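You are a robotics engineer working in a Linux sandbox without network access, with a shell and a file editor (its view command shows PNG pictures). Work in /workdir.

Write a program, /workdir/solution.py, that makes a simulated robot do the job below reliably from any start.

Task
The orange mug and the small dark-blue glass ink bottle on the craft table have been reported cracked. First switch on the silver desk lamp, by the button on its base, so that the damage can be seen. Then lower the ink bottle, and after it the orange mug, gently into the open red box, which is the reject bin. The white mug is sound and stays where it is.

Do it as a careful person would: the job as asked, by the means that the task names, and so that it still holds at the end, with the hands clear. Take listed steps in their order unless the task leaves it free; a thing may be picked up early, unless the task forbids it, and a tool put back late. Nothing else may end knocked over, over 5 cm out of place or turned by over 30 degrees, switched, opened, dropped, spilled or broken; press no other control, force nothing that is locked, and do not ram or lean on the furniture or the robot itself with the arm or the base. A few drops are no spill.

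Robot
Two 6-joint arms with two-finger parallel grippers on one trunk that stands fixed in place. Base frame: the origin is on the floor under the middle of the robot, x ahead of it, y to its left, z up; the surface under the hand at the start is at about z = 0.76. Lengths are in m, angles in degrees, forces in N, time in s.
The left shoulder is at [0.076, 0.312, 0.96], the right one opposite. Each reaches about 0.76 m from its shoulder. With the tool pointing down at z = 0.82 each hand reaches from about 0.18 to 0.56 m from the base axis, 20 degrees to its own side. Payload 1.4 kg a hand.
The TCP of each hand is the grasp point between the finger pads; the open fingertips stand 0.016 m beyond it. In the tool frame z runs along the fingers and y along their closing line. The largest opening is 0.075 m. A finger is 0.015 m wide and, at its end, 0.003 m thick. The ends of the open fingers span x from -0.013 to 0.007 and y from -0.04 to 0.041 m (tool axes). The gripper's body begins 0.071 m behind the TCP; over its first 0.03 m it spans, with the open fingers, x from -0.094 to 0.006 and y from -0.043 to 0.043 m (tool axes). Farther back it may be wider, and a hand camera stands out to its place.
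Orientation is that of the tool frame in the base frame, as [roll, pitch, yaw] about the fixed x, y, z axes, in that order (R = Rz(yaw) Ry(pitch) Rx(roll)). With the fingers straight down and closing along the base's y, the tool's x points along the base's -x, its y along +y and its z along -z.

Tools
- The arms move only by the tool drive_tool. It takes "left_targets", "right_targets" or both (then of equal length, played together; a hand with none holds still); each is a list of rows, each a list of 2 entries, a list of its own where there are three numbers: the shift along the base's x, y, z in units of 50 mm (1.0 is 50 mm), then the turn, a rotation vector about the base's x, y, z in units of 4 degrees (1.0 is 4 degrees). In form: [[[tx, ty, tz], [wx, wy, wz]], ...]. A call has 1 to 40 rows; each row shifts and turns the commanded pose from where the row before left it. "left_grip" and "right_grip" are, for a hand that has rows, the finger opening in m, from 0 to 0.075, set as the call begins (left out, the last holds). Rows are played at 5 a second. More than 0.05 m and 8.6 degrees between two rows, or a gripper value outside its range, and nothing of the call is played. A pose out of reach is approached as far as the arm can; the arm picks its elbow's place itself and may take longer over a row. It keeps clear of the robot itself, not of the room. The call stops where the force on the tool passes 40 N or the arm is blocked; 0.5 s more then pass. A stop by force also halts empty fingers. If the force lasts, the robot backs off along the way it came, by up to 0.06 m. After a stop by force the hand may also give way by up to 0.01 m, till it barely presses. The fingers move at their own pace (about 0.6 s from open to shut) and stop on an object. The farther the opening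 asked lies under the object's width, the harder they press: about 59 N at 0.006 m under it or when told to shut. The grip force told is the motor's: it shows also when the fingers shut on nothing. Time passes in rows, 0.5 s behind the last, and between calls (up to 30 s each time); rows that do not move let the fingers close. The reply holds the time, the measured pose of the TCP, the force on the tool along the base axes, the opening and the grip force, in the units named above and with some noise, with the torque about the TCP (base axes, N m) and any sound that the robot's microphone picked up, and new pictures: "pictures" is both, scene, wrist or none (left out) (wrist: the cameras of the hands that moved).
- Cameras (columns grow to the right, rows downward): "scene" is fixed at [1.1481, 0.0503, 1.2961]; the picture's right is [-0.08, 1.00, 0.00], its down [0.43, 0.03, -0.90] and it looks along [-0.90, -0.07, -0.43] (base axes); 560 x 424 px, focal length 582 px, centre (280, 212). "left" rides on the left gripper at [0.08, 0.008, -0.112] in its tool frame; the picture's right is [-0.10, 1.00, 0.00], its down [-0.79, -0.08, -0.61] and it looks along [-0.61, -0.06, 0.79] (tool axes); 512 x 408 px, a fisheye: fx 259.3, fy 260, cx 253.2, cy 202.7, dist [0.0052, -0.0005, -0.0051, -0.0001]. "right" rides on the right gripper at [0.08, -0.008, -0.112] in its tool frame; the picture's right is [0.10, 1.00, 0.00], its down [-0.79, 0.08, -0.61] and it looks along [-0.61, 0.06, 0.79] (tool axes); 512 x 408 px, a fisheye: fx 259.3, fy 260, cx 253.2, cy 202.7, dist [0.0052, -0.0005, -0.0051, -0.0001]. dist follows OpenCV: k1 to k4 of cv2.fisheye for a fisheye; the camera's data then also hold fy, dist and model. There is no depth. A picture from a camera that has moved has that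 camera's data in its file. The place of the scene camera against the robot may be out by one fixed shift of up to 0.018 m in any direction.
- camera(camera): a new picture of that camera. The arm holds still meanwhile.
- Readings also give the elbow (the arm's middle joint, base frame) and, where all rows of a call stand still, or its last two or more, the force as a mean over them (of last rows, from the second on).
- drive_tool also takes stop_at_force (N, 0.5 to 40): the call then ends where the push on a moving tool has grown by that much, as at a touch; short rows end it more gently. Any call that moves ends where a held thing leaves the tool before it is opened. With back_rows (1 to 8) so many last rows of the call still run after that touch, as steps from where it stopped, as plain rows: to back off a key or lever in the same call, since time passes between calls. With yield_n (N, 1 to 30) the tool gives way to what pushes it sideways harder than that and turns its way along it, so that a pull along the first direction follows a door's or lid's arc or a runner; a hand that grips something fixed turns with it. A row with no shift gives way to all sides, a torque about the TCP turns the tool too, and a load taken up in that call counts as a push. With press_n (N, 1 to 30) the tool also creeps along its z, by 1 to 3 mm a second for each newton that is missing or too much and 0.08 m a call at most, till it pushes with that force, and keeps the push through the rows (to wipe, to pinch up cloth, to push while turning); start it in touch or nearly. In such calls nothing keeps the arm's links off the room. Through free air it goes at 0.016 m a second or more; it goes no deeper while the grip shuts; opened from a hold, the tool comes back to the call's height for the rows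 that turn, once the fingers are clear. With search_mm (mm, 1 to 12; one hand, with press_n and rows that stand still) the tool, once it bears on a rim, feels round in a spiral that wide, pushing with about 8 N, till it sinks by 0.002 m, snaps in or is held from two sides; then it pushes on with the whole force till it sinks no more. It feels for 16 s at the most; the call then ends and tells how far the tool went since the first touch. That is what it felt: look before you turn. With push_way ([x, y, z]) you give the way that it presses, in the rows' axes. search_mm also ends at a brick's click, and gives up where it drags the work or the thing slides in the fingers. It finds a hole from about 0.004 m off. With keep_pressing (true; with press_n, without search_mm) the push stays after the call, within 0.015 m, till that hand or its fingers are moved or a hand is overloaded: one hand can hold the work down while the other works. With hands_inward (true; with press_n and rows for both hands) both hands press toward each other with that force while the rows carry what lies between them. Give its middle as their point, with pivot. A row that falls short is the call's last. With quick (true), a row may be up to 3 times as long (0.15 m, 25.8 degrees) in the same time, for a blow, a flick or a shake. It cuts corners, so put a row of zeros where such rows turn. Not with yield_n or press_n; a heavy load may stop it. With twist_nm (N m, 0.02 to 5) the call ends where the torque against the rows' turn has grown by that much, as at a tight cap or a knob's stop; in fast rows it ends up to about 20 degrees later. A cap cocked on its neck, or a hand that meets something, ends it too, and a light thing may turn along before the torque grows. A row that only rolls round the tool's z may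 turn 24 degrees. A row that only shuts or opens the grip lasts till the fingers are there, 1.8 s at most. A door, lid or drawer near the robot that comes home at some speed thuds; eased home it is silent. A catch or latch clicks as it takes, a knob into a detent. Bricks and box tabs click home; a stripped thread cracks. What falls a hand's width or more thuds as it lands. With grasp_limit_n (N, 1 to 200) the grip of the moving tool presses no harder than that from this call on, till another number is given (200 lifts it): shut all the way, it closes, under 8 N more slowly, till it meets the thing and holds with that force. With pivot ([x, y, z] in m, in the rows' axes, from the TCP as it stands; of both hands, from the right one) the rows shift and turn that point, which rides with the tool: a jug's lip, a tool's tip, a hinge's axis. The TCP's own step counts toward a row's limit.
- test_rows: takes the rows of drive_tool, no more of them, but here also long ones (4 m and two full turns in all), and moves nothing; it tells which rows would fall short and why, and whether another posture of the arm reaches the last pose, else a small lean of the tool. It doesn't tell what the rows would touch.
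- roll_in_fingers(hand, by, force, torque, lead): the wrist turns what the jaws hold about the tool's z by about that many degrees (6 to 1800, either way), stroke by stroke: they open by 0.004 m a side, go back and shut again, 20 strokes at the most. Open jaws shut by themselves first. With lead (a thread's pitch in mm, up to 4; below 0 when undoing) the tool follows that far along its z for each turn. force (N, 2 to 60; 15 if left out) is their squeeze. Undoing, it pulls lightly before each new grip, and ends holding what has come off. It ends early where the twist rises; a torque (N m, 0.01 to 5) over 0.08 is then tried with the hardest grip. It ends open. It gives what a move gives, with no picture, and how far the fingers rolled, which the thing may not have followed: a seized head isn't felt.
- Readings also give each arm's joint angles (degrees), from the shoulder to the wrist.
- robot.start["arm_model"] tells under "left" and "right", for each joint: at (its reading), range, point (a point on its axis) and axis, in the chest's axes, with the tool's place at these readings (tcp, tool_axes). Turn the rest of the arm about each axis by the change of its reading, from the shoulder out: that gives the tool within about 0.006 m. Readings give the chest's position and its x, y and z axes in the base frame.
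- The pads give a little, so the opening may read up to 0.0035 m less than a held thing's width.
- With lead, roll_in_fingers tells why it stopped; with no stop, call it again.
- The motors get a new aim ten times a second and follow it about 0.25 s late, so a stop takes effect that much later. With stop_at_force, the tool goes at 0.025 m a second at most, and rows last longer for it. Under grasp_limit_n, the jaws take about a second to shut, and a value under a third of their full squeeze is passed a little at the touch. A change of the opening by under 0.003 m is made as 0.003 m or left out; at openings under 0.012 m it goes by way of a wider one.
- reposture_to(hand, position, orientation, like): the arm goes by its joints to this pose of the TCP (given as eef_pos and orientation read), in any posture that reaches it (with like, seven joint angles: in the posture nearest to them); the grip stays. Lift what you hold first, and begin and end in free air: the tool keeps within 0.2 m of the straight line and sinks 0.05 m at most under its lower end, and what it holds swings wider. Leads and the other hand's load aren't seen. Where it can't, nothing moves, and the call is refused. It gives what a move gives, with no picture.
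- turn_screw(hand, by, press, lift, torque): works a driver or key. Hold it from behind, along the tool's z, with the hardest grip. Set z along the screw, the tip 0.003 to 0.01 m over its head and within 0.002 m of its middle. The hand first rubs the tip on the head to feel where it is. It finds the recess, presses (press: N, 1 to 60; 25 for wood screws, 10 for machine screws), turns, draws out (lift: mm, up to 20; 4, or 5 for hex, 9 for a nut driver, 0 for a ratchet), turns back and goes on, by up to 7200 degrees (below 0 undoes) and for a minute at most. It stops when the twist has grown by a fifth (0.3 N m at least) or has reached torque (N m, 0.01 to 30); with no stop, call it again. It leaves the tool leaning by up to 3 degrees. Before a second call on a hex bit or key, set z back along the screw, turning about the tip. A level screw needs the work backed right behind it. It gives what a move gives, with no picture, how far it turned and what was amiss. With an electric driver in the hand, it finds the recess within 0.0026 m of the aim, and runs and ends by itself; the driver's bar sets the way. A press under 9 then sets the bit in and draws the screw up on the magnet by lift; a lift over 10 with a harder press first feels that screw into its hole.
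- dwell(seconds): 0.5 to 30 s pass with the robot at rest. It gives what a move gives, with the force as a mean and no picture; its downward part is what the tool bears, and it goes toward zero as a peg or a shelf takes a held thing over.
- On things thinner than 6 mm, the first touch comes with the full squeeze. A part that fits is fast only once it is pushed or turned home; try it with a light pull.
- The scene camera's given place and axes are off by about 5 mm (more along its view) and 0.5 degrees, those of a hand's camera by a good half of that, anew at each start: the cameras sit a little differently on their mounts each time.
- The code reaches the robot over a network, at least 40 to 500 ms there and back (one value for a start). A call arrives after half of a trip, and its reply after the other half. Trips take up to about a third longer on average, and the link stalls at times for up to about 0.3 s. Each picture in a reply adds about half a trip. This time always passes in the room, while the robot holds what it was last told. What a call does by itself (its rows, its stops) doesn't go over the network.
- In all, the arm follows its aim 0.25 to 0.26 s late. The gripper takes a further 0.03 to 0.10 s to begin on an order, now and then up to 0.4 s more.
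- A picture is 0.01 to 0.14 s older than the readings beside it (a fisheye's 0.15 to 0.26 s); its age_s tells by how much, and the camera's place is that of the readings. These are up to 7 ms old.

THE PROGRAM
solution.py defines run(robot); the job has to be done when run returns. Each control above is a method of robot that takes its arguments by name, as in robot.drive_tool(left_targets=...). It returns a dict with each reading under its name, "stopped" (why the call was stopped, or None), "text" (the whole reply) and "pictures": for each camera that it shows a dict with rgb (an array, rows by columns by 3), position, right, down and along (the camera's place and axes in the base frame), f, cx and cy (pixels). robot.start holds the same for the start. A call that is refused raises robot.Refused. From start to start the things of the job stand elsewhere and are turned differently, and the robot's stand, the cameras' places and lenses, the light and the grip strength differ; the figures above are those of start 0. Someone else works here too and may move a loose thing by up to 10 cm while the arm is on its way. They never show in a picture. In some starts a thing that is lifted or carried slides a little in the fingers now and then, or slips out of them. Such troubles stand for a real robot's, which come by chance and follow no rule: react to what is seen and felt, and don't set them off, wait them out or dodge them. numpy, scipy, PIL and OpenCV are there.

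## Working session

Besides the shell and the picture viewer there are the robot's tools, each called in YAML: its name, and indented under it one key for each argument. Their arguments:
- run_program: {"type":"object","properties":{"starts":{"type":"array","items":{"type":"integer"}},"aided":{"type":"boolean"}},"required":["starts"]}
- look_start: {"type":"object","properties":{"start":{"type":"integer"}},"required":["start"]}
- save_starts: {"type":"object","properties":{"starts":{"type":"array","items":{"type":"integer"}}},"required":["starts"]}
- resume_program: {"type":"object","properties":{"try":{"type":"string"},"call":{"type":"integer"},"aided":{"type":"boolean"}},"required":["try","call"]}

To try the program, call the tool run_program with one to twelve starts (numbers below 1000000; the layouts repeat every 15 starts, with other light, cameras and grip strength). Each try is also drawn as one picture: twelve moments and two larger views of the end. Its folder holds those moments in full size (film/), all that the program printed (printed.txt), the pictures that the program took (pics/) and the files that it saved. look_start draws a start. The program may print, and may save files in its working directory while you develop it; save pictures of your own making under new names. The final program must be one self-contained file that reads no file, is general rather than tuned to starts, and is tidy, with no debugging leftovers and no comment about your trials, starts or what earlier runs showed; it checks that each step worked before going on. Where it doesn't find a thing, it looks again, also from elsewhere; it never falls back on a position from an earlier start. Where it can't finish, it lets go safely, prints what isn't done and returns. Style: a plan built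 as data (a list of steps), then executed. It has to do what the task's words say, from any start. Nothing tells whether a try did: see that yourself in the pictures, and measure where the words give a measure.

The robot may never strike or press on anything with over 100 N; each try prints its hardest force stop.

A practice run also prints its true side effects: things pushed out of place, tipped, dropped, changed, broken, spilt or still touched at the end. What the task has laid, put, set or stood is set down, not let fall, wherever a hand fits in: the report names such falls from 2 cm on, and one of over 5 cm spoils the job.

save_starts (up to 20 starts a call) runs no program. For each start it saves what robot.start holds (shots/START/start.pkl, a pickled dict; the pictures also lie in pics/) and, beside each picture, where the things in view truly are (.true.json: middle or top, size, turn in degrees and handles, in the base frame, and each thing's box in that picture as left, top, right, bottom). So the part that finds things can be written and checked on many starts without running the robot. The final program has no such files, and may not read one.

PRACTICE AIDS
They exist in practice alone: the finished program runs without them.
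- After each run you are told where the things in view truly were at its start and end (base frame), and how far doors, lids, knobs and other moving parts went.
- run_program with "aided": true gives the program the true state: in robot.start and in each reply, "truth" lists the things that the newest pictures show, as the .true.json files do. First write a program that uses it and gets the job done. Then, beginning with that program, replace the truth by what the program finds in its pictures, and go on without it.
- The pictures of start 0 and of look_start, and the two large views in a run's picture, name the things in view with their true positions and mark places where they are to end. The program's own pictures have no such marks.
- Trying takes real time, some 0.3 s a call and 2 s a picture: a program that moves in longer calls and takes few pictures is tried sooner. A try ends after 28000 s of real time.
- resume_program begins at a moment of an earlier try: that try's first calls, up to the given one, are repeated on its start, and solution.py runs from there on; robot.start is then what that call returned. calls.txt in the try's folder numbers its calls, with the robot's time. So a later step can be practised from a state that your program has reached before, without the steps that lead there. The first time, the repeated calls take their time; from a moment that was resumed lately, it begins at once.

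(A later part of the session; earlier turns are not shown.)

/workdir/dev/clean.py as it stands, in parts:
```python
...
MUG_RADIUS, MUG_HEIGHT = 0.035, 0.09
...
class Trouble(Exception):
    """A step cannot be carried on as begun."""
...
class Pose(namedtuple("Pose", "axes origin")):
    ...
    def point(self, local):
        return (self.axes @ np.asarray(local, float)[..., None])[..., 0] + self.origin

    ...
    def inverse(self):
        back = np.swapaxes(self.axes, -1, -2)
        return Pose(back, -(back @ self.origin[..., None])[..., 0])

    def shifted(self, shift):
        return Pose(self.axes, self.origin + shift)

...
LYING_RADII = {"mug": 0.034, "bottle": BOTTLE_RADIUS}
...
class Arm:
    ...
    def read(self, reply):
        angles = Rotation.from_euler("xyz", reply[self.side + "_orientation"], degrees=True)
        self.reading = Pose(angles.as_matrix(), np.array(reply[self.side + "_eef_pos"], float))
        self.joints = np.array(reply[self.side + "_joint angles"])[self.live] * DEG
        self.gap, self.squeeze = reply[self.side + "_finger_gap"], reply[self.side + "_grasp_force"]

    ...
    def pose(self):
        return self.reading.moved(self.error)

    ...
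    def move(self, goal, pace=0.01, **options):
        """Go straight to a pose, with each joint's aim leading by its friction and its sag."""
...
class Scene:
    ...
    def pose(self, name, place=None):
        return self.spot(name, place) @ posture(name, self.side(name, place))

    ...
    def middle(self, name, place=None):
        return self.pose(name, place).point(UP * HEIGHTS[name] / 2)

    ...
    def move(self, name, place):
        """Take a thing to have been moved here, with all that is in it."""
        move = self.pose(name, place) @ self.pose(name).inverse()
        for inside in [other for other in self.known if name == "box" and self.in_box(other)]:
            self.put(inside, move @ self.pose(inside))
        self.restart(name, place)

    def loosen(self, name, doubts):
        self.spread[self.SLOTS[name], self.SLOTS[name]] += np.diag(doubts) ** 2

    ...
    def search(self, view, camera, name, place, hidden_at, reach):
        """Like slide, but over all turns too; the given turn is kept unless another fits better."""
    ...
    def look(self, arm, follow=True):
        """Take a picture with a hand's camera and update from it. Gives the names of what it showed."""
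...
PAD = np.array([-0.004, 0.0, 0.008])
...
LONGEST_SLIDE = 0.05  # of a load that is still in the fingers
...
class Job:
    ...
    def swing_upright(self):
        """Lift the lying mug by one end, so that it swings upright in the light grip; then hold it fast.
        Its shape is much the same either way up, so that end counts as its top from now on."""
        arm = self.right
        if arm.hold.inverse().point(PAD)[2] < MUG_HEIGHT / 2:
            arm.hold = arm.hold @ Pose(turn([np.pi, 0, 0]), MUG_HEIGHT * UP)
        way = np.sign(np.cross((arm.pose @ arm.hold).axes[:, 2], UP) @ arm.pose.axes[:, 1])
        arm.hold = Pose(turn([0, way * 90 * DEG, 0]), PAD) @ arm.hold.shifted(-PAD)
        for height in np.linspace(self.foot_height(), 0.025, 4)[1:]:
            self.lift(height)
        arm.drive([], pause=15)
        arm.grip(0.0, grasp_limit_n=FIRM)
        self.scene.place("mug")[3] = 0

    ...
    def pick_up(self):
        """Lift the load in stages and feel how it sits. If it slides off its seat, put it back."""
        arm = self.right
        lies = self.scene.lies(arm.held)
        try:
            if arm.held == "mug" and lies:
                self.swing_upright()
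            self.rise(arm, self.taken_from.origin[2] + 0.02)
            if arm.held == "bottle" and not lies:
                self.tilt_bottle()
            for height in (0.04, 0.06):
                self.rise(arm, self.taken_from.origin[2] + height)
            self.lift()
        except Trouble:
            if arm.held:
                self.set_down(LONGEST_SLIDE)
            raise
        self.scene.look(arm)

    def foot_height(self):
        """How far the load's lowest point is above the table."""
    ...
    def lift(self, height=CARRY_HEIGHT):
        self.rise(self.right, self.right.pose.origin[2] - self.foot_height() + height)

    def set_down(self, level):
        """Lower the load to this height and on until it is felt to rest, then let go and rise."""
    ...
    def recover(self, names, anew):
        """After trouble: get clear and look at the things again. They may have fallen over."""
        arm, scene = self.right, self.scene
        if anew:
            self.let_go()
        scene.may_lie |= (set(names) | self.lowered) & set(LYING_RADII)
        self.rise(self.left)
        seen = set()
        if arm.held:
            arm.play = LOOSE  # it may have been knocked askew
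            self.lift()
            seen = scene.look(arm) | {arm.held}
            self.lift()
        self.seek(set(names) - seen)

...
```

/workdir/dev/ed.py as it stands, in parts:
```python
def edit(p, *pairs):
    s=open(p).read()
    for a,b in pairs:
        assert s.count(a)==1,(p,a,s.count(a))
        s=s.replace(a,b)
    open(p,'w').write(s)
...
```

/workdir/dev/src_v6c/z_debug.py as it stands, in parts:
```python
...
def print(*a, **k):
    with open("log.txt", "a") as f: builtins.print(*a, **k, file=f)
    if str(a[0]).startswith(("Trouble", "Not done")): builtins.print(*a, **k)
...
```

```bash
cd /workdir && cat > dev/ev.sh <<'E'
#!/bin/bash
awk '/SABOT/{f=1} f' /workdir/runs/$1/log.txt | grep -E "${4:-SABOT|TRULYMOVED box|Trouble|grip<_g<take|TRUE after}" | sed 's/ F \[.*sag \[[^]]*\]//; s/err \[[^]]*\] \[[^]]*\]//; s/t=[0-9.]* //; s/  */ /g; s/(lower the orange mug into the red box)//; s/bottle([^)]*)\(TILT[0-9.]*\)\?\(LIES\[[^]]*\]\)\?//; s/TRULYMOVED bottle.*//; s/TRULYMOVED/MV/g; s/move<//; s/ [0-9.]*s$//' | cut -c1-140 | sed -n "$2,$3p"
E
chmod +x dev/ev.sh; for s in 444 448 450; do echo == $s; dev/ev.sh 042_start$s 1 11; done; echo == 447; dev/ev.sh 042_start447 1 42 "SABOT|LOOK|Trouble|grip<_g<take|TRUE after"
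```

```text
== 444
SABOTAGE slack mug at 0.104
Trouble : the mug slipped out of the fingers
#75 LOOK r  box(8,13,-2) mug(-1,26,87)TILT89.0LIES[419. -33. 33.] MV box [ -3. -14.] 4deg MV mug [-70. -89.] -54deg 
Trouble : the hand does not come to rest over the mug
Trouble : the hand does not come to rest over the mug
#135 LOOK r box(10,22,2) mug(3,38,-91)TILT89.0LIES[433. -29. 218.] MV box [-1. -8.] -1deg MV mug [11. -8.] 3deg 
#141 r grip<_g<take at [ 0.451 -0.02 0.797] gap 0.0688 sq 5.7 
Trouble : the mug slipped out of the fingers
#148 LOOK r  box(11,26,1) MV box [-1. -5.] 1deg MV mug [9. 0.] 6deg 
#163 r grip<_g<take at [ 0.421 -0.059 0.802] gap 0.0699 sq 6.3 
#170 LOOK r box(15,24,1) HELD mug [24. 33. 13.] tilt 28/30.0 in tool [-15. 1. 82.] MV box [-15. -27.] 0deg 
== 448
SABOTAGE slack mug at 0.115
Trouble : the mug slipped out of the fingers
#78 LOOK r  box(21,29,-3) mug(31,18,92)TILT89.0LIES[351. 65. 219.] MV box [-16. -31.] 7deg MV mug [-145. 46.] 119deg 
#90 r grip<_g<take at [0.329 0.045 0.804] gap 0.0708 sq 5.3 
 TRUE after box [ 395. -195. 760.] tilt 0.0 mug [ 418. -234. 764.] tilt 0.0 bottle [ 360. -185. 764.] tilt 0.0
== 450
SABOTAGE slack mug at 0.112
Trouble : the mug slipped out of the fingers
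#153 LOOK r  box(3,13,-0) mug(13,2,90)TILT89.0LIES[450. 1. 225.] MV box [ -4. -27.] 5deg MV mug [-130. -68.] -43deg 
#165 r grip<_g<take at [0.468 0.015 0.797] gap 0.0673 sq 6.9 
Trouble : the box is not where it was
Trouble : the box is not where it was
Trouble : the box is not where it was
 TRUE after box [ 462. -167. 760.] tilt 0.0 mug [417. -3. 742.] tilt 89.0 bottle [ 458. -115. 755.] tilt 91.0
#239 r grip<_g<take at [0.475 0.023 0.798] gap 0.068 sq 6.6 
 TRUE after box [ 462. -167. 760.] tilt 0.0 mug [ 509. -168. 764.] tilt 180.0 bottle [ 458. -115. 755.] tilt 91.0
== 447
SABOTAGE slack mug at 0.101
Trouble : the mug slipped out of the fingers
#79 LOOK r  box(21,12,-6) MV box [ -8. -20.] 8deg MV mug [ 57. -26.] -70deg 
#81 LOOK r  box(22,12,-4) mug(33,27,87)TILT89.0LIES[596. 31. 371.]
#83 LOOK r mug(30,28,87)TILT89.0LIES[593. 32. 371.]
#85 LOOK r mug(30,28,87)TILT89.0LIES[593. 32. 371.]
#87 LOOK r mug(30,27,86)TILT89.0LIES[593. 31. 370.]
#92 LOOK r mug(31,27,86)TILT89.0LIES[594. 31. 370.]
#93 r grip<_g<take at [0.611 0.034 0.797] gap 0.0698 sq 9.2 
#102 LOOK r HELD mug [16. -4. 8.] tilt 30/30.0 in tool [54. -1. 46.]
#104 LOOK r box(23,13,-3) HELD mug [29. 11. 5.] tilt 2/5.0 in tool [54. -0. 46.]
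#106 LOOK r box(23,13,-2) HELD mug [27. 10. 1.] tilt 5/5.0 in tool [55. -1. 46.]
#108 LOOK r box(23,13,-1) HELD mug [25. 11. 1.] tilt 1/2.0 in tool [55. -1. 46.]
Trouble : something is in the way of the right hand
#112 LOOK r box(23,13,-1) HELD mug [25. 12. 0.] tilt 3/4.0 in tool [54. -1. 46.]
#114 LOOK r box(23,13,-1) HELD mug [23. 11. 1.] tilt 1/1.0 in tool [55. -1. 45.]
#116 LOOK r  box(23,13,-1) HELD mug [24. 12. 2.] tilt 0/1.0 in tool [54. -1. 47.]
#119 LOOK r  box(24,13,-1) HELD mug [23. 9. 2.] tilt 1/1.0 in tool [55. -1. 45.]
#121 LOOK r box(23,13,-1) HELD mug [23. 9. 0.] tilt 2/2.0 in tool [54. -1. 47.]
#125 LOOK r box(23,13,-1) HELD mug [23. 7. 1.] tilt 1/2.0 in tool [54. -0. 47.]
Trouble : something is in the way of the right hand
#130 LOOK r box(24,12,-1) HELD mug [16. 10. 4.] tilt 7/8.0 in tool [58. -0. 37.]
#132 LOOK r box(24,12,-2) HELD mug [19. 9. 1.] tilt 2/2.0 in tool [59. -0. 36.]
#135 LOOK r
Trouble : the box is not where it was
 TRUE after box [ 431. -164. 760.] tilt 0.0 mug [611. 19. 764.] tilt 31.0 bottle [ 467. -132. 764.] tilt 0.0
#148 LOOK r  box(24,11,-1) MV mug [149. 195.] 30deg
#150 LOOK r  box(15,8,0) mug(33,15,-17)TILT34.0
#152 LOOK r mug(31,15,-97)TILT34.0
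#154 LOOK r mug(31,15,-93)TILT34.0
#158 LOOK r mug(31,16,-125)TILT34.0
#161 LOOK r
Trouble : the mug is not where it was
#164 LOOK r  box(16,8,1)
#166 LOOK r  box(16,8,1) mug(32,16,-125)TILT34.0
#168 LOOK r
#170 LOOK r mug(31,16,-125)TILT34.0
#172 LOOK r
Trouble : the mug is not where it was
#175 LOOK r  box(16,7,1) mug(58,5,47)TILT34.0LIES[672. 25. 360.]
#177 LOOK r
#179 LOOK r
```

```bash
cd /workdir && sed -n '/^#102/,/^#135/p' runs/042_start447/log.txt | sed 's/ F \[.*sag \[[^]]*\]//; s/err \[[^]]*\] \[[^]]*\]//; s/t=[0-9.]* //; s/  */ /g; s/move<//; s/ gap [0-9.]* sq [0-9.]*//' | grep -v LOOK | cut -c1-120 | head -24;  f(){ grep -B1 "Trouble.*box is not" runs/$1/log.txt | grep -o "^#[0-9]*" | tr -d '#' | head -$2 | paste -sd,; }; cd dev; OMP_NUM_THREADS=1 python3 replay.py -n 042_start450:$(cd ..; f 042_start450 2) 042_start447:108,135 042_start444:$(grep -B3 "Trouble.*come to rest" ../runs/042_start444/log.txt | grep LOOK | grep -o "^#[0-9]*" | tr -d '#' | head -1),170; grep -A22 "^#75 " ../runs/042_start444/log.txt | grep -E "LOOK|plan" | sed 's/err \[[^]]*\] \[[^]]*\]//; s/  */ /g' | cut -c1-130
```

```text
 plan [ 0.424 -0.174 0.832] heading 59 lean 65 room 6 0.5s
#103 r travel<home_in at [ 0.395 -0.186 0.954] off [ 0.1 -2.8 1.9] 1.6deg foot 125.1 
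 plan [ 0.424 -0.149 0.832] heading 80 lean 66 room 7 0.5s
#105 r travel<home_in at [ 0.401 -0.165 0.954] off [ 5.5 -4.4 1.7] 2.5deg foot 123.9 
 plan [ 0.423 -0.158 0.832] heading 71 lean 67 room 7 0.4s
#107 r feel_to<settle at [ 0.425 -0.159 0.927] off [ 2.1 -1.4 0. ] 1.0deg foot 98.3 
 plan [ 0.423 -0.158 0.832] heading 72 lean 67 room 7 0.5s
#109 r feel_to<descend at [ 0.425 -0.16 0.903] off [ 1.5 -0.5 1.9] 0.9deg foot 73.8 
#110 r feel_to<descend at [ 0.428 -0.155 0.887] off [ 4.7 3.2 11.1] 3.3deg foot 57.4 
Trouble (lower the orange mug into the red box): something is in the way of the right hand
#111 r rise<_rise at [ 0.428 -0.157 0.937] off [ 0.3 -1.9 -1.9] 1.2deg foot 108.3 
 plan [ 0.424 -0.158 0.832] heading 72 lean 66 room 6 0.4s
#113 r travel<home_in at [ 0.396 -0.17 0.952] off [ 0.3 -0.8 0.1] 0.4deg foot 123.9 
 plan [ 0.424 -0.158 0.832] heading 72 lean 67 room 7 0.5s
#115 r feel_to<settle at [ 0.425 -0.16 0.926] off [ 1.4 -2.6 -1.6] 1.4deg foot 96.2 
 plan [ 0.418 -0.085 0.832] heading -28 lean 66 room -5 0.4s
#117 r rise<_rise at [ 0.425 -0.162 0.952] off [-0.7 0. -0.2] 0.2deg foot 123.4 
#118 r travel<home_in at [ 0.397 -0.171 0.95 ] off [ 1. -2.6 -2.1] 1.1deg foot 121.8 
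 plan [ 0.466 -0.147 0.832] heading -18 lean 67 room 18 0.5s
#120 r travel<home_in at [ 0.435 -0.152 0.945] off [-3.3 5.7 -6.7] 3.1deg foot 115.2 
 plan [ 0.466 -0.146 0.833] heading -18 lean 66 room 18 0.4s
#122 r feel_to<settle at [ 0.464 -0.142 0.923] off [-2.3 4. -4. ] 2.4deg foot 93.3 
#123 r feel_to<settle at [ 0.464 -0.145 0.924] off [-1.8 1.5 -3.7] 1.7deg foot 94.0 
#124 r feel_to<settle at [ 0.464 -0.143 0.924] off [-1.8 2.8 -3.6] 1.4deg foot 94.5 
042_start450 183 {}
042_start450 197 {}
042_start447 108 {'box': (23, 13, -1), 'mug': 'held'}
042_start447 135 {}
042_start444 94 {'bottle': (10, 13, 0), 'box': (10, 14, 0), 'mug': (-2, 26, -91, 'LIES', 215)}
042_start444 170 {'box': (15, 24, 1), 'mug': 'held'}
#75 LOOK r bottle(10,13,0) box(8,13,-2) mug(-1,26,87)TILT89.0LIES[419. -33. 33.] TRULYMOVED box [ -3. -14.] 4deg TRULYMOVED mug [-
 plan [ 0.437 -0.022 0.801] heading 33 lean 12 room -5 0.1s
 plan [ 0.387 -0.054 0.8 ] heading 33 lean 24 room -1 0.1s
 plan [ 0.387 -0.054 0.8 ] heading 33 lean 24 room -1 0.1s
#77 LOOK r bottle(10,13,0) box(9,13,-1) mug(-2,26,-94)TILT89.0LIES[418. -33. 212.] 0.8s
 plan [ 0.389 -0.047 0.8 ] heading 32 lean 31 room 3 0.1s
 plan [ 0.44 -0.018 0.801] heading 32 lean 12 room 4 0.1s
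 plan [ 0.389 -0.047 0.8 ] heading 32 lean 31 room 3 0.1s
#79 LOOK r bottle(10,13,-0) box(9,14,0) mug(-2,27,-93)TILT89.0LIES[418. -32. 213.] 0.6s
 plan [ 0.391 -0.052 0.8 ] heading 33 lean 25 room -2 0.1s
#81 LOOK r bottle(10,14,0) box(10,13,1) mug(-2,27,-92)TILT89.0LIES[418. -32. 214.] 0.6s
 plan [ 0.39 -0.048 0.801] heading 34 lean 26 room -1 0.1s
#83 LOOK r bottle(10,13,-0) box(10,14,1) mug(-2,27,-91)TILT89.0LIES[418. -32. 215.] 0.7s
 plan [ 0.389 -0.048 0.801] heading 35 lean 26 room -1 0.1s
#85 LOOK r bottle(10,13,0) box(10,14,0) mug(-2,26,-91)TILT89.0LIES[418. -33. 215.] 0.7s
 plan [ 0.392 -0.053 0.8 ] heading 35 lean 25 room -2 0.1s
```

View /workdir/dev/g.png

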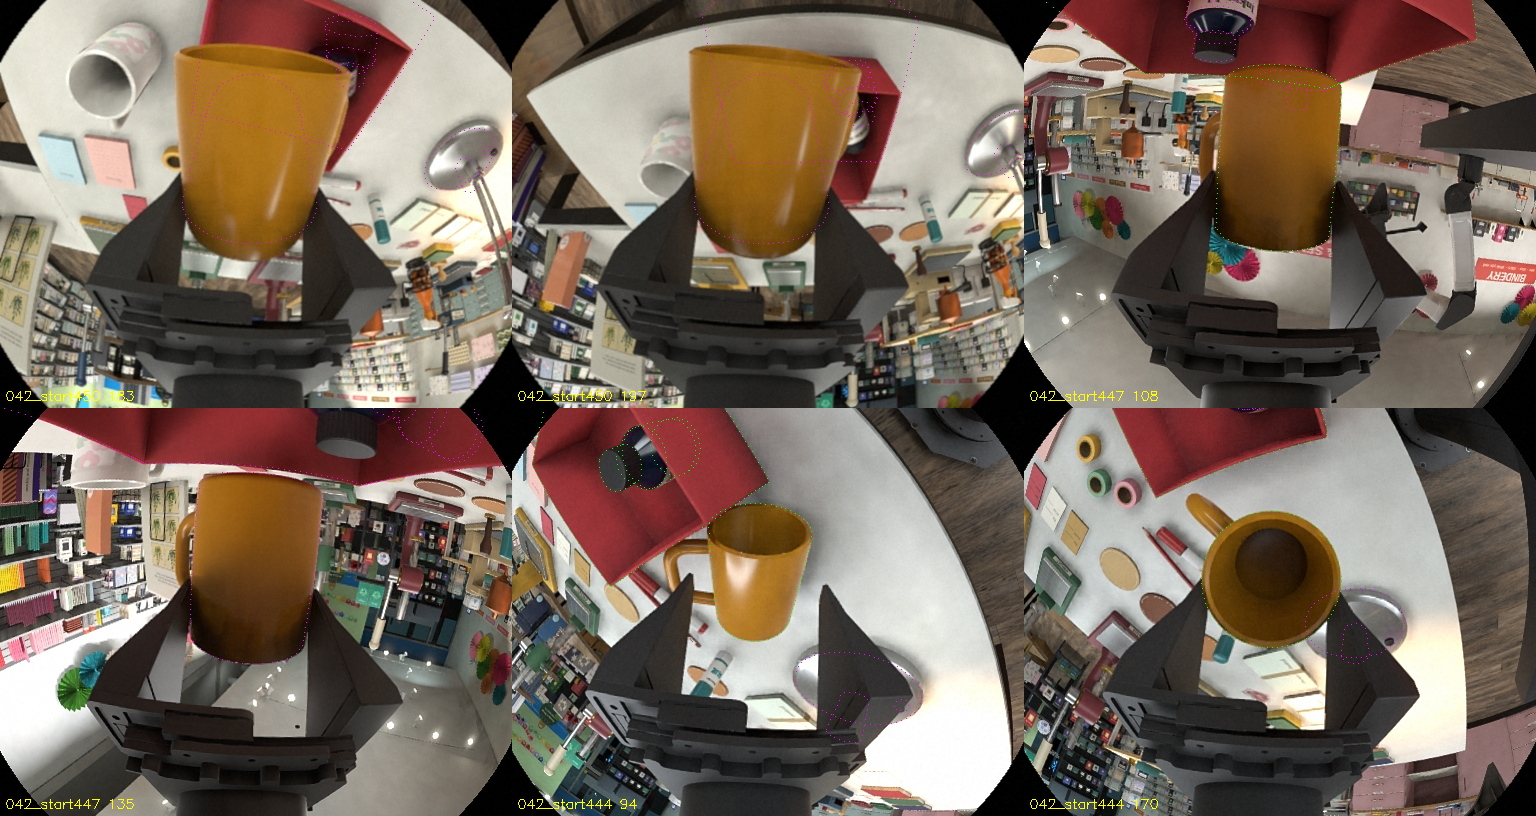

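```bash
cd /workdir && python3 - <<'E'
import glob,re
bad=tot=0
for f in sorted(glob.glob('runs/0[34]*/log.txt')):
    L=open(f).read().split('\n')
    for i,l in enumerate(L[1:],1):
        if 'LOOK r' in l and ' foot ' in L[i-1] and ('rise<lift' in L[i-1] or 'rise<_rise' in L[i-1]):
            tot+=1
            if 'HELD' not in l: bad+=1; print(f.split('/')[1],l.split()[0],re.search(r'gap \S+',L[i-1])[0],end='; ')
print(bad,tot)
import sys; sys.path.insert(0,'dev')
from ed import edit
edit('src/f_job.py',
('''        arm = self.right
        if arm.hold.inverse().point(PAD)[2] < MUG_HEIGHT / 2:
''','''        arm = self.right
        inward = (self.scene.middle("mug") - arm.pose.point(PAD)) * [1, 1, 0]  # keeps it within the room it took up
        if arm.hold.inverse().point(PAD)[2] < MUG_HEIGHT / 2:
'''),
('''[1:]:
            self.lift(height)
''','''[1:]:
            arm.move(arm.pose.shifted(inward / 3))
            self.lift(height)
'''),
('''            self.lift()
        except Trouble:
            if arm.held:
                self.set_down(LONGEST_SLIDE)
            raise
        self.scene.look(arm)
''','''            self.lift()
            if arm.held not in self.scene.look(arm):
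                raise Trouble(f"the {arm.held} does not sit in the fingers as it should")
        except Trouble:
            if arm.held:
                self.set_down(LONGEST_SLIDE)
            raise
'''),
('''get clear and look at the things again. They may have fallen over."""''','''get clear and look at the things again. They may have been shoved or have fallen over."""'''),
('''        scene.may_lie |= (set(names) | self.lowered) & set(LYING_RADII)
''','''        scene.may_lie |= (set(names) | self.lowered) & set(LYING_RADII)
        for name in scene.known:
            scene.loosen(name, [0.02, 0.02, 0.1, 0])
'''))
E
./build.sh "slack mug"; awk 'length>120' dev/clean.py
```

```text
031_start302 #64 gap 0.031; 041_start445 #97 gap 0.0698; 042_start450 #174 gap 0.0673; 042_start450 #247 gap 0.0673; 4 137
1664 solution.py
```

```bash
cd /workdir && cat build.sh && wc -l src/*.py && cat src/f_job.py
```

```text
#!/bin/bash
cd /workdir; cat src/[a-f]_*.py > dev/clean.py
if [ "$1" = final ]; then cp dev/clean.py solution.py
elif [ -n "$1" ]; then (cat dev/clean.py src/z_debug.py; echo "SABOTAGE = '$1'"; cat src/y_sabotage.py) > solution.py
else cat dev/clean.py src/z_debug.py > solution.py; fi
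python3 -c "import ast;ast.parse(open('solution.py').read())"; wc -l solution.py
  151 src/a_geometry.py
  217 src/b_view.py
  217 src/c_arm.py
  316 src/d_scene.py
  206 src/e_plan.py
  402 src/f_job.py
   12 src/w_resume.py
   27 src/x_exp.py
   80 src/y_sabotage.py
   74 src/z_debug.py
 1702 total


# ---------------------------------------------------------------- the steps

# Places to look from: position, heading and lean.
LOOKOUTS = {
    "left": [((0.27, 0.25, 0.97), -15, 36), ((0.26, 0.33, 0.97), -30, 36), ((0.27, 0.19, 1.0), 0, 32)],
    "right": [((0.23, -0.19, 1.05), 5, 14), ((0.33, -0.08, 1.03), 15, 25), ((0.26, -0.07, 1.05), 30, 15),
              ((0.38, -0.24, 1.03), 35, 28), ((0.33, -0.26, 1.04), -10, 20), ((0.42, -0.12, 1.04), 15, 22)],
}
BOX_LOOKOUTS = [(0, 0.05), (40, 0.03), (-40, 0.03), (0, 0.1)]  # turn, and distance short of the middle
ABOVE_THINGS = TABLE + 0.15
CARRY_HEIGHT = BOX_HEIGHT + 0.03
LONGEST_SLIDE = 0.05  # of a load that is still in the fingers
CARRY_TILT = np.array([4, -9, 0]) * DEG  # top toward the robot
FIRM = 20  # newtons


class Job:
    def __init__(self, robot):
        self.left, self.right = Arm(robot, "left"), Arm(robot, "right")
        self.scene = Scene()
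        self.taken_from = self.dark_glow = None
        self.lowered, self.retaken = set(), set()
        self.failed_grips = []
        self.least_room = -0.003  # the hand may brush past a thing where there is no other way

    def travel(self, arm, goal, at=None, **options):
        for pose in choose_route(self.scene, arm, goal, at):
            stop = arm.move(pose, 0.018 if arm.held else 0.028, **options)
            if stop and stop != OUT_OF_REACH:
                raise Trouble(f"the {arm.side} hand was stopped on its way: {stop}")

    def rise(self, arm, height=ABOVE_THINGS):
        """Straight up clear of the things, and toward the shoulder where the reach is short."""
        for _ in range(4):
            left = height - arm.pose.origin[2]
            if left < 0.012:
                return
            up, back = arm.way_out(arm.pose), -yawed(arm.outward(arm.pose.origin))[:, 0]
            shifts = min(left, 0.05) * up + np.outer(np.arange(0, 0.06, 0.005), back)
            poses = Pose(np.repeat(arm.pose.axes[None], len(shifts), 0), arm.pose.origin + shifts)
            slack = clearance(self.scene, arm, poses, arm.gap)[1]
            straight = np.argmax(slack > min(0.008, slack.max() - 0.001))
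            if straight == 0 and left > 0.05:
                top = arm.pose.shifted(left * up)
                if clearance(self.scene, arm, Pose(top.axes[None], top.origin[None]), arm.gap)[1][0] > 0.008:
                    arm.move(top)
                    continue
            arm.move(poses.pick(straight))

    def descend(self, arm, goal, stride=0.032):
        """Go down to a pose in short strides, so that anything in the way is met softly."""
        start = arm.pose
        step = start.step_to(goal)
        count = int(abs(step[5]) / stride) + 1
        for k in range(count):
            arm.feel_to(start.moved(step * (k + 1) / count))

    def lookouts(self, arm):
        return [Pose(tool_axes(heading * DEG, lean * DEG), np.array(position))
                for position, heading, lean in LOOKOUTS[arm.side]]

    def box_lookouts(self):
        middle = self.scene.spot("box").origin
        heading = self.right.outward(middle)
        return [Pose(tool_axes(heading + turned * DEG, 14 * DEG), middle + 0.22 * UP - back * yawed(heading)[:, 0])
                for turned, back in BOX_LOOKOUTS]

    def look_from(self, arm, pose):
        self.rise(arm)
        self.travel(arm, pose, grip=None if arm.held else OPEN)
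        return self.scene.look(arm)

    def seek(self, names):
        """Look from one place after another until these things have been seen."""
        for arm, missing in ((self.right, set(names) - {"lamp"}), (self.left, set(names) & {"lamp"})):
            poses = self.lookouts(arm)
            if arm is self.right and "box" in self.scene.known:
                poses[2:2] = self.box_lookouts()
            for pose in poses:
                if missing:
                    missing -= self.look_from(arm, pose)
            if missing:
                raise Trouble("cannot find the " + " or the ".join(sorted(missing)))

    def survey(self):
        uncalibrated = [arm for arm in (self.left, self.right) if not arm.calibrate_mount()]
        seen = set()
        for arm, number in ((self.right, 0), (self.right, 1), (self.left, 0)):
            seen |= self.look_from(arm, self.lookouts(arm)[number])
            if arm in uncalibrated and arm.calibrate_mount():
                uncalibrated.remove(arm)
        self.seek(set(SHAPES) - seen)

    def home_in(self, arm, name, choose, stages, gap, slant=0):
        """Come near the pose that choose() gives, through stages of (up, back, tolerance), looking
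        and choosing anew at each, and beginning again if the thing has moved."""
        (goal, room), stage = choose(), 0
        for _ in range(len(stages) + 6):
            if room < -0.02:
                raise Trouble(f"the hand cannot get at the {name}")
            up, back, tolerance = stages[stage]
            offset = up * arm.way_out(goal, slant) - back * yawed(arm.outward(goal.origin))[:, 0]
            if arm.distance(goal.shifted(offset)) > 0.08 or stage == 0:
                self.travel(arm, goal.shifted(offset), grip=gap)
            else:
                arm.settle(goal.shifted(offset), 0.004)
            if name not in self.scene.look(arm) | self.scene.out_of_sight:
                raise Trouble(f"the {name} is not where it was")
            old, (goal, room) = goal, choose()
            change = np.linalg.norm(old.step_to(goal) * [0.05, 0.05, 0.05, 1, 1, 1])
            if change > 0.025 and stage:
                self.rise(arm, goal.origin[2] + stages[0][0])
                goal, room, stage = old, 0, 0
            elif change < tolerance:
                stage += 1
                if stage == len(stages):
                    if room < self.least_room:
                        self.least_room -= 0.003
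                        raise Trouble(f"there is no room for the hand at the {name}")
                    return goal
        raise Trouble(f"the hand does not come to rest over the {name}")

    def lamp_glow(self):
        """How much warmer the table is toward the lamp's head than beside its foot, taken in strips
        so that the fringe of a glaring pool counts; and whether there is such a glare."""
        arm = self.left
        view, reading = arm.view()
        lamp = self.scene.pose("lamp") @ Pose(yawed(LAMP_TURN), np.zeros(3))
        spots = grid(np.arange(-0.18, 0.18, 0.005), np.arange(-0.0975, 0.16, 0.005), [0])
        pixels = view.project(((reading.moved(arm.error) @ arm.mount).inverse() @ lamp).points(spots))
        red, blue = (sample(view.rgb[..., c], pixels) + 1 for c in (0, 2))
        bare = sample((~view.blind).astype(np.float32), pixels) > 0.99
        bare &= (np.linalg.norm(spots, axis=1) > 0.1) & (lamp.points(spots)[:, 0] < lamp.origin[0] + 0.02)

        def colour(low, high):
            strip = bare & (low < spots[:, 1]) & (spots[:, 1] < high)
            if np.count_nonzero(strip) < 8:
                return None
            strip &= blue >= np.median(blue[strip])
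            return np.median(np.log(red / blue)[strip]), np.median(blue[strip])

        plain = colour(-0.1, -0.04)
        pool = [colour(low, low + 0.02) for low in np.arange(0, 0.15, 0.02)]
        pool = [strip for strip in pool if plain and strip and strip[1] > 0.7 * plain[1]]
        if len(pool) < 3:
            raise Trouble("cannot see the table by the lamp")
        warmth, brightness = np.max(pool, axis=0)
        return warmth - plain[0], brightness > 250

    def lamp_is_lit(self):
        """Each click turns the lamp on or off, so after an odd number less light will do as proof."""
        glow, glare = self.lamp_glow()
        if self.dark_glow is None:
            self.dark_glow = glow if self.left.clicks == 0 else 0.0
        if self.left.clicks % 2:
            return glare or glow > self.dark_glow + 0.025
        return glow > self.dark_glow + 0.07

    def press(self, goal, hardest):
        """Set the fingertip on the button and push harder until it clicks."""
        arm = self.left
        clicks = arm.clicks
        arm.settle(goal.shifted(0.008 * UP), 0.003)
        sag = arm.sag
        arm.move(goal, 0.004)
        arm.sag = sag
        for force in (2, 2, 4, 8, 13, 19, 26, 34):
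            astray = np.linalg.norm((arm.pose.point(FINGERTIP) - goal.point(FINGERTIP))[:2]) > 0.012
            if arm.clicks > clicks or force > hardest or astray:
                break
            arm.push(FINGERTIP, force)
        arm.push(FINGERTIP, 0)

    def switch_on_lamp(self):
        arm, scene = self.left, self.scene
        self.rise(arm)
        for hardest in (13, 26, 34):
            goal = self.home_in(arm, "lamp", lambda: choose_press(scene, arm),
                                [(0.12, 0.1, 0.025), (0.06, 0.02, 0.01), (0.025, 0.0, 0.003)], 0.0)
            if self.lamp_is_lit():
                return
            over = arm.pose
            self.press(goal, hardest)
            arm.move(over)
            if self.lamp_is_lit():
                return
        raise Trouble("the lamp stays dark")

    def park_left(self):
        arm = self.left
        self.rise(arm)
        position = arm.pivots[0] * [1, 1, 0] + [0.2, 0.1, 0.98]
        self.travel(arm, Pose(tool_axes(15 * DEG, 20 * DEG), position))

    def take(self, name):
        arm, scene = self.right, self.scene
        if name in scene.may_lie:  # a near look tells which way up it is
            goal = choose_grasp(scene, arm, name, choose_grip(scene, arm, name, self.failed_grips)[0])[0]
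            self.look_from(arm, goal.shifted(0.1 * arm.way_out(goal) - 0.04 * yawed(arm.outward(goal.origin))[:, 0]))
            scene.may_lie.discard(name)
        grip = choose_grip(scene, arm, name, self.failed_grips)[0]
        self.failed_grips.append(grip)  # until it holds
        stages = [(grip.hover + 0.045, 0.04 * (1 - grip.slant), 0.025), (grip.hover, 0.0, 0.005)]
        goal = self.home_in(arm, name, lambda: choose_grasp(scene, arm, name, grip), stages, grip.opening, grip.slant)
        relative = scene.spot(name).origin - goal.origin
        self.descend(arm, goal, np.clip(2 * (grip.opening - grip.gaps[1]), 0.014, 0.032))
        for _ in range(4):
            arm.settle(goal, 0.004)
            scene.look(arm)  # from so low it may be hidden; then the fingers' gap will tell
            goal = Pose(goal.axes, scene.spot(name).origin - relative)
            off = goal.origin - arm.pose.origin
            if np.linalg.norm(off) < 0.005:
                break
            if np.linalg.norm(off[:2]) > 0.012:
                raise Trouble(f"the {name} has moved")
        else:
            raise Trouble(f"the fingers do not get round the {name}")
        arm.grip(0.0, grasp_limit_n=grip.squeeze)
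        if not grip.gaps[0] < arm.gap < grip.gaps[1]:
            arm.release(grip.opening)
            raise Trouble(f"the fingers did not close on the {name}")
        self.taken_from, self.failed_grips = arm.pose, []
        arm.load(name, arm.pose.inverse() @ scene.pose(name), grip.play)
        scene.known.discard(name)
        scene.loosen(arm.side, [0.5 * DEG] * 3 + [0.003] * 3)

    def swing_upright(self):
        """Lift the lying mug by one end, so that it swings upright in the light grip; then hold it fast.
        Its shape is much the same either way up, so that end counts as its top from now on."""
        arm = self.right
        inward = (self.scene.middle("mug") - arm.pose.point(PAD)) * [1, 1, 0]  # keeps it within the room it took up
        if arm.hold.inverse().point(PAD)[2] < MUG_HEIGHT / 2:
            arm.hold = arm.hold @ Pose(turn([np.pi, 0, 0]), MUG_HEIGHT * UP)
        way = np.sign(np.cross((arm.pose @ arm.hold).axes[:, 2], UP) @ arm.pose.axes[:, 1])
        arm.hold = Pose(turn([0, way * 90 * DEG, 0]), PAD) @ arm.hold.shifted(-PAD)
        for height in np.linspace(self.foot_height(), 0.025, 4)[1:]:
            arm.move(arm.pose.shifted(inward / 3))
            self.lift(height)
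        arm.drive([], pause=15)
        arm.grip(0.0, grasp_limit_n=FIRM)
        self.scene.place("mug")[3] = 0

    def tilt_bottle(self):
        """Tilt the bottle a little, so that in a fall it would topple away from the table's near edge."""
        arm = self.right
        tilted = arm.pose.moved(np.r_[CARRY_TILT, 0.01 * UP])
        if np.min(clearance(self.scene, arm, stack([tilted]), arm.gap)) > 0.003:
            arm.move(tilted)

    def pick_up(self):
        """Lift the load in stages and feel how it sits. If it slides off its seat, put it back."""
        arm = self.right
        lies = self.scene.lies(arm.held)
        try:
            if arm.held == "mug" and lies:
                self.swing_upright()
            self.rise(arm, self.taken_from.origin[2] + 0.02)
            if arm.held == "bottle" and not lies:
                self.tilt_bottle()
            for height in (0.04, 0.06):
                self.rise(arm, self.taken_from.origin[2] + height)
            self.lift()
            if arm.held not in self.scene.look(arm):
                raise Trouble(f"the {arm.held} does not sit in the fingers as it should")
        except Trouble:
            if arm.held:
                self.set_down(LONGEST_SLIDE)
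            raise

    def foot_height(self):
        """How far the load's lowest point is above the table."""
        arm = self.right
        return (arm.pose @ arm.hold).points(load_balls(arm.held)[:, :3])[:, 2].min() - TABLE

    def lift(self, height=CARRY_HEIGHT):
        self.rise(self.right, self.right.pose.origin[2] - self.foot_height() + height)

    def set_down(self, level):
        """Lower the load to this height and on until it is felt to rest, then let go and rise."""
        arm = self.right
        middle = arm.hold.point(UP * HEIGHTS[arm.held] / 2)
        if self.foot_height() > level:
            arm.move(arm.pose.shifted((level - self.foot_height()) * UP), 0.004)
        laden, arm.sag = arm.sag, arm.bare_sag
        for _ in range(12):
            if arm.push(middle, 2.5) < 0.003:
                break
        if self.foot_height() > level + 0.012:
            arm.sag = laden
            raise Trouble(f"something is in the way of the {arm.held}")
        arm.push(middle, 0)
        self.scene.put(arm.held, arm.pose @ arm.hold, 0.01)
        gap = release_gap(arm)
        arm.unload()
        arm.release(gap)
        self.rise(arm)

    def lower_into_box(self):
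        arm, scene = self.right, self.scene
        stages = [(BOX_HEIGHT + 0.04, 0.03, 0.025), (BOX_HEIGHT + 0.015, 0.0, 0.005)]
        goal = self.home_in(arm, "box", lambda: choose_spot(scene, arm), stages, None)
        box = scene.pose("box")
        self.descend(arm, goal.shifted(0.018 * UP))
        arm.settle(goal.shifted(0.018 * UP), 0.005)
        if "box" in scene.look(arm, follow=False) and np.linalg.norm(scene.pose("box").origin - box.origin) > 0.012:
            raise Trouble("the box has moved")
        self.set_down(BOX_WALL)

    def inspect_box(self, names):
        """Look into the box from above until these things have been seen in it."""
        missing = set(names)
        for number in range(len(BOX_LOOKOUTS)):
            if missing:
                missing -= set(filter(self.scene.in_box, self.look_from(self.right, self.box_lookouts()[number])))
        if missing:
            raise Trouble("not seen in the box: the " + " and the ".join(sorted(missing)))

    def may_retake(self, name):
        """The box is easily shoved, so a thing that fell into it gets one try, if the fingers have room."""
        first = name not in self.retaken
        self.retaken.add(name)
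        return first and choose_grip(self.scene, self.right, name, [])[1] > 0.004

    def put_in_box(self, name):
        inside = self.scene.in_box(name)
        if not inside or (name not in self.lowered and self.may_retake(name)):
            self.lowered.discard(name)
            if not self.right.held:
                self.take(name)
                self.pick_up()
            self.lower_into_box()
        elif name not in self.lowered:
            print(f"The {name} fell into the box, and the fingers cannot get at it to lower it anew.")
        self.lowered.add(name)
        self.inspect_box(self.lowered)

    def clear_hands(self):
        self.rise(self.left)
        self.rise(self.right)
        self.travel(self.right, self.lookouts(self.right)[0])

    def recover(self, names, anew):
        """After trouble: get clear and look at the things again. They may have been shoved or have fallen over."""
        arm, scene = self.right, self.scene
        if anew:
            self.let_go()
        scene.may_lie |= (set(names) | self.lowered) & set(LYING_RADII)
        for name in scene.known:
            scene.loosen(name, [0.02, 0.02, 0.1, 0])
        self.rise(self.left)
        seen = set()
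        if arm.held:
            arm.play = LOOSE  # it may have been knocked askew
            self.lift()
            seen = scene.look(arm) | {arm.held}
            self.lift()
        self.seek(set(names) - seen)

    def let_go(self):
        """Set the load down where it was taken from."""
        arm = self.right
        if arm.held:
            self.lift()
            self.travel(arm, Pose(self.taken_from.axes, np.r_[self.taken_from.origin[:2], arm.pose.origin[2]]))
            arm.move(arm.pose.shifted((0.02 - self.foot_height()) * UP))
            self.set_down(0.0)


Step = namedtuple("Step", "task action arguments needs")
PLAN = [
    Step("find the things on the table", Job.survey, (), ()),
    Step("switch on the desk lamp", Job.switch_on_lamp, (), ("lamp",)),
    Step("take the left hand clear", Job.park_left, (), ()),
    Step("lower the ink bottle into the red box", Job.put_in_box, ("bottle",), ("bottle", "box")),
    Step("lower the orange mug into the red box", Job.put_in_box, ("mug",), ("mug", "box")),
    Step("take the right hand clear", Job.clear_hands, (), ()),
]
TRIES = 12


def run(robot):
    job = Job(robot)
    for number, step in enumerate(PLAN):
        for attempt in range(TRIES):
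            try:
                if attempt:
                    job.recover(step.needs, anew=attempt % 4 == 0)
                step.action(job, *step.arguments)
                print("Done:", step.task)
                break
            except (Trouble, robot.Refused) as trouble:
                print(f"Trouble ({step.task}): {trouble}")
        else:
            print("Not done:", "; ".join(s.task for s in PLAN[number:]))
            for action in (job.let_go, job.clear_hands):
                try:
                    action()
                except (Trouble, robot.Refused) as trouble:
                    print(f"Trouble (giving up): {trouble}")
            return
```

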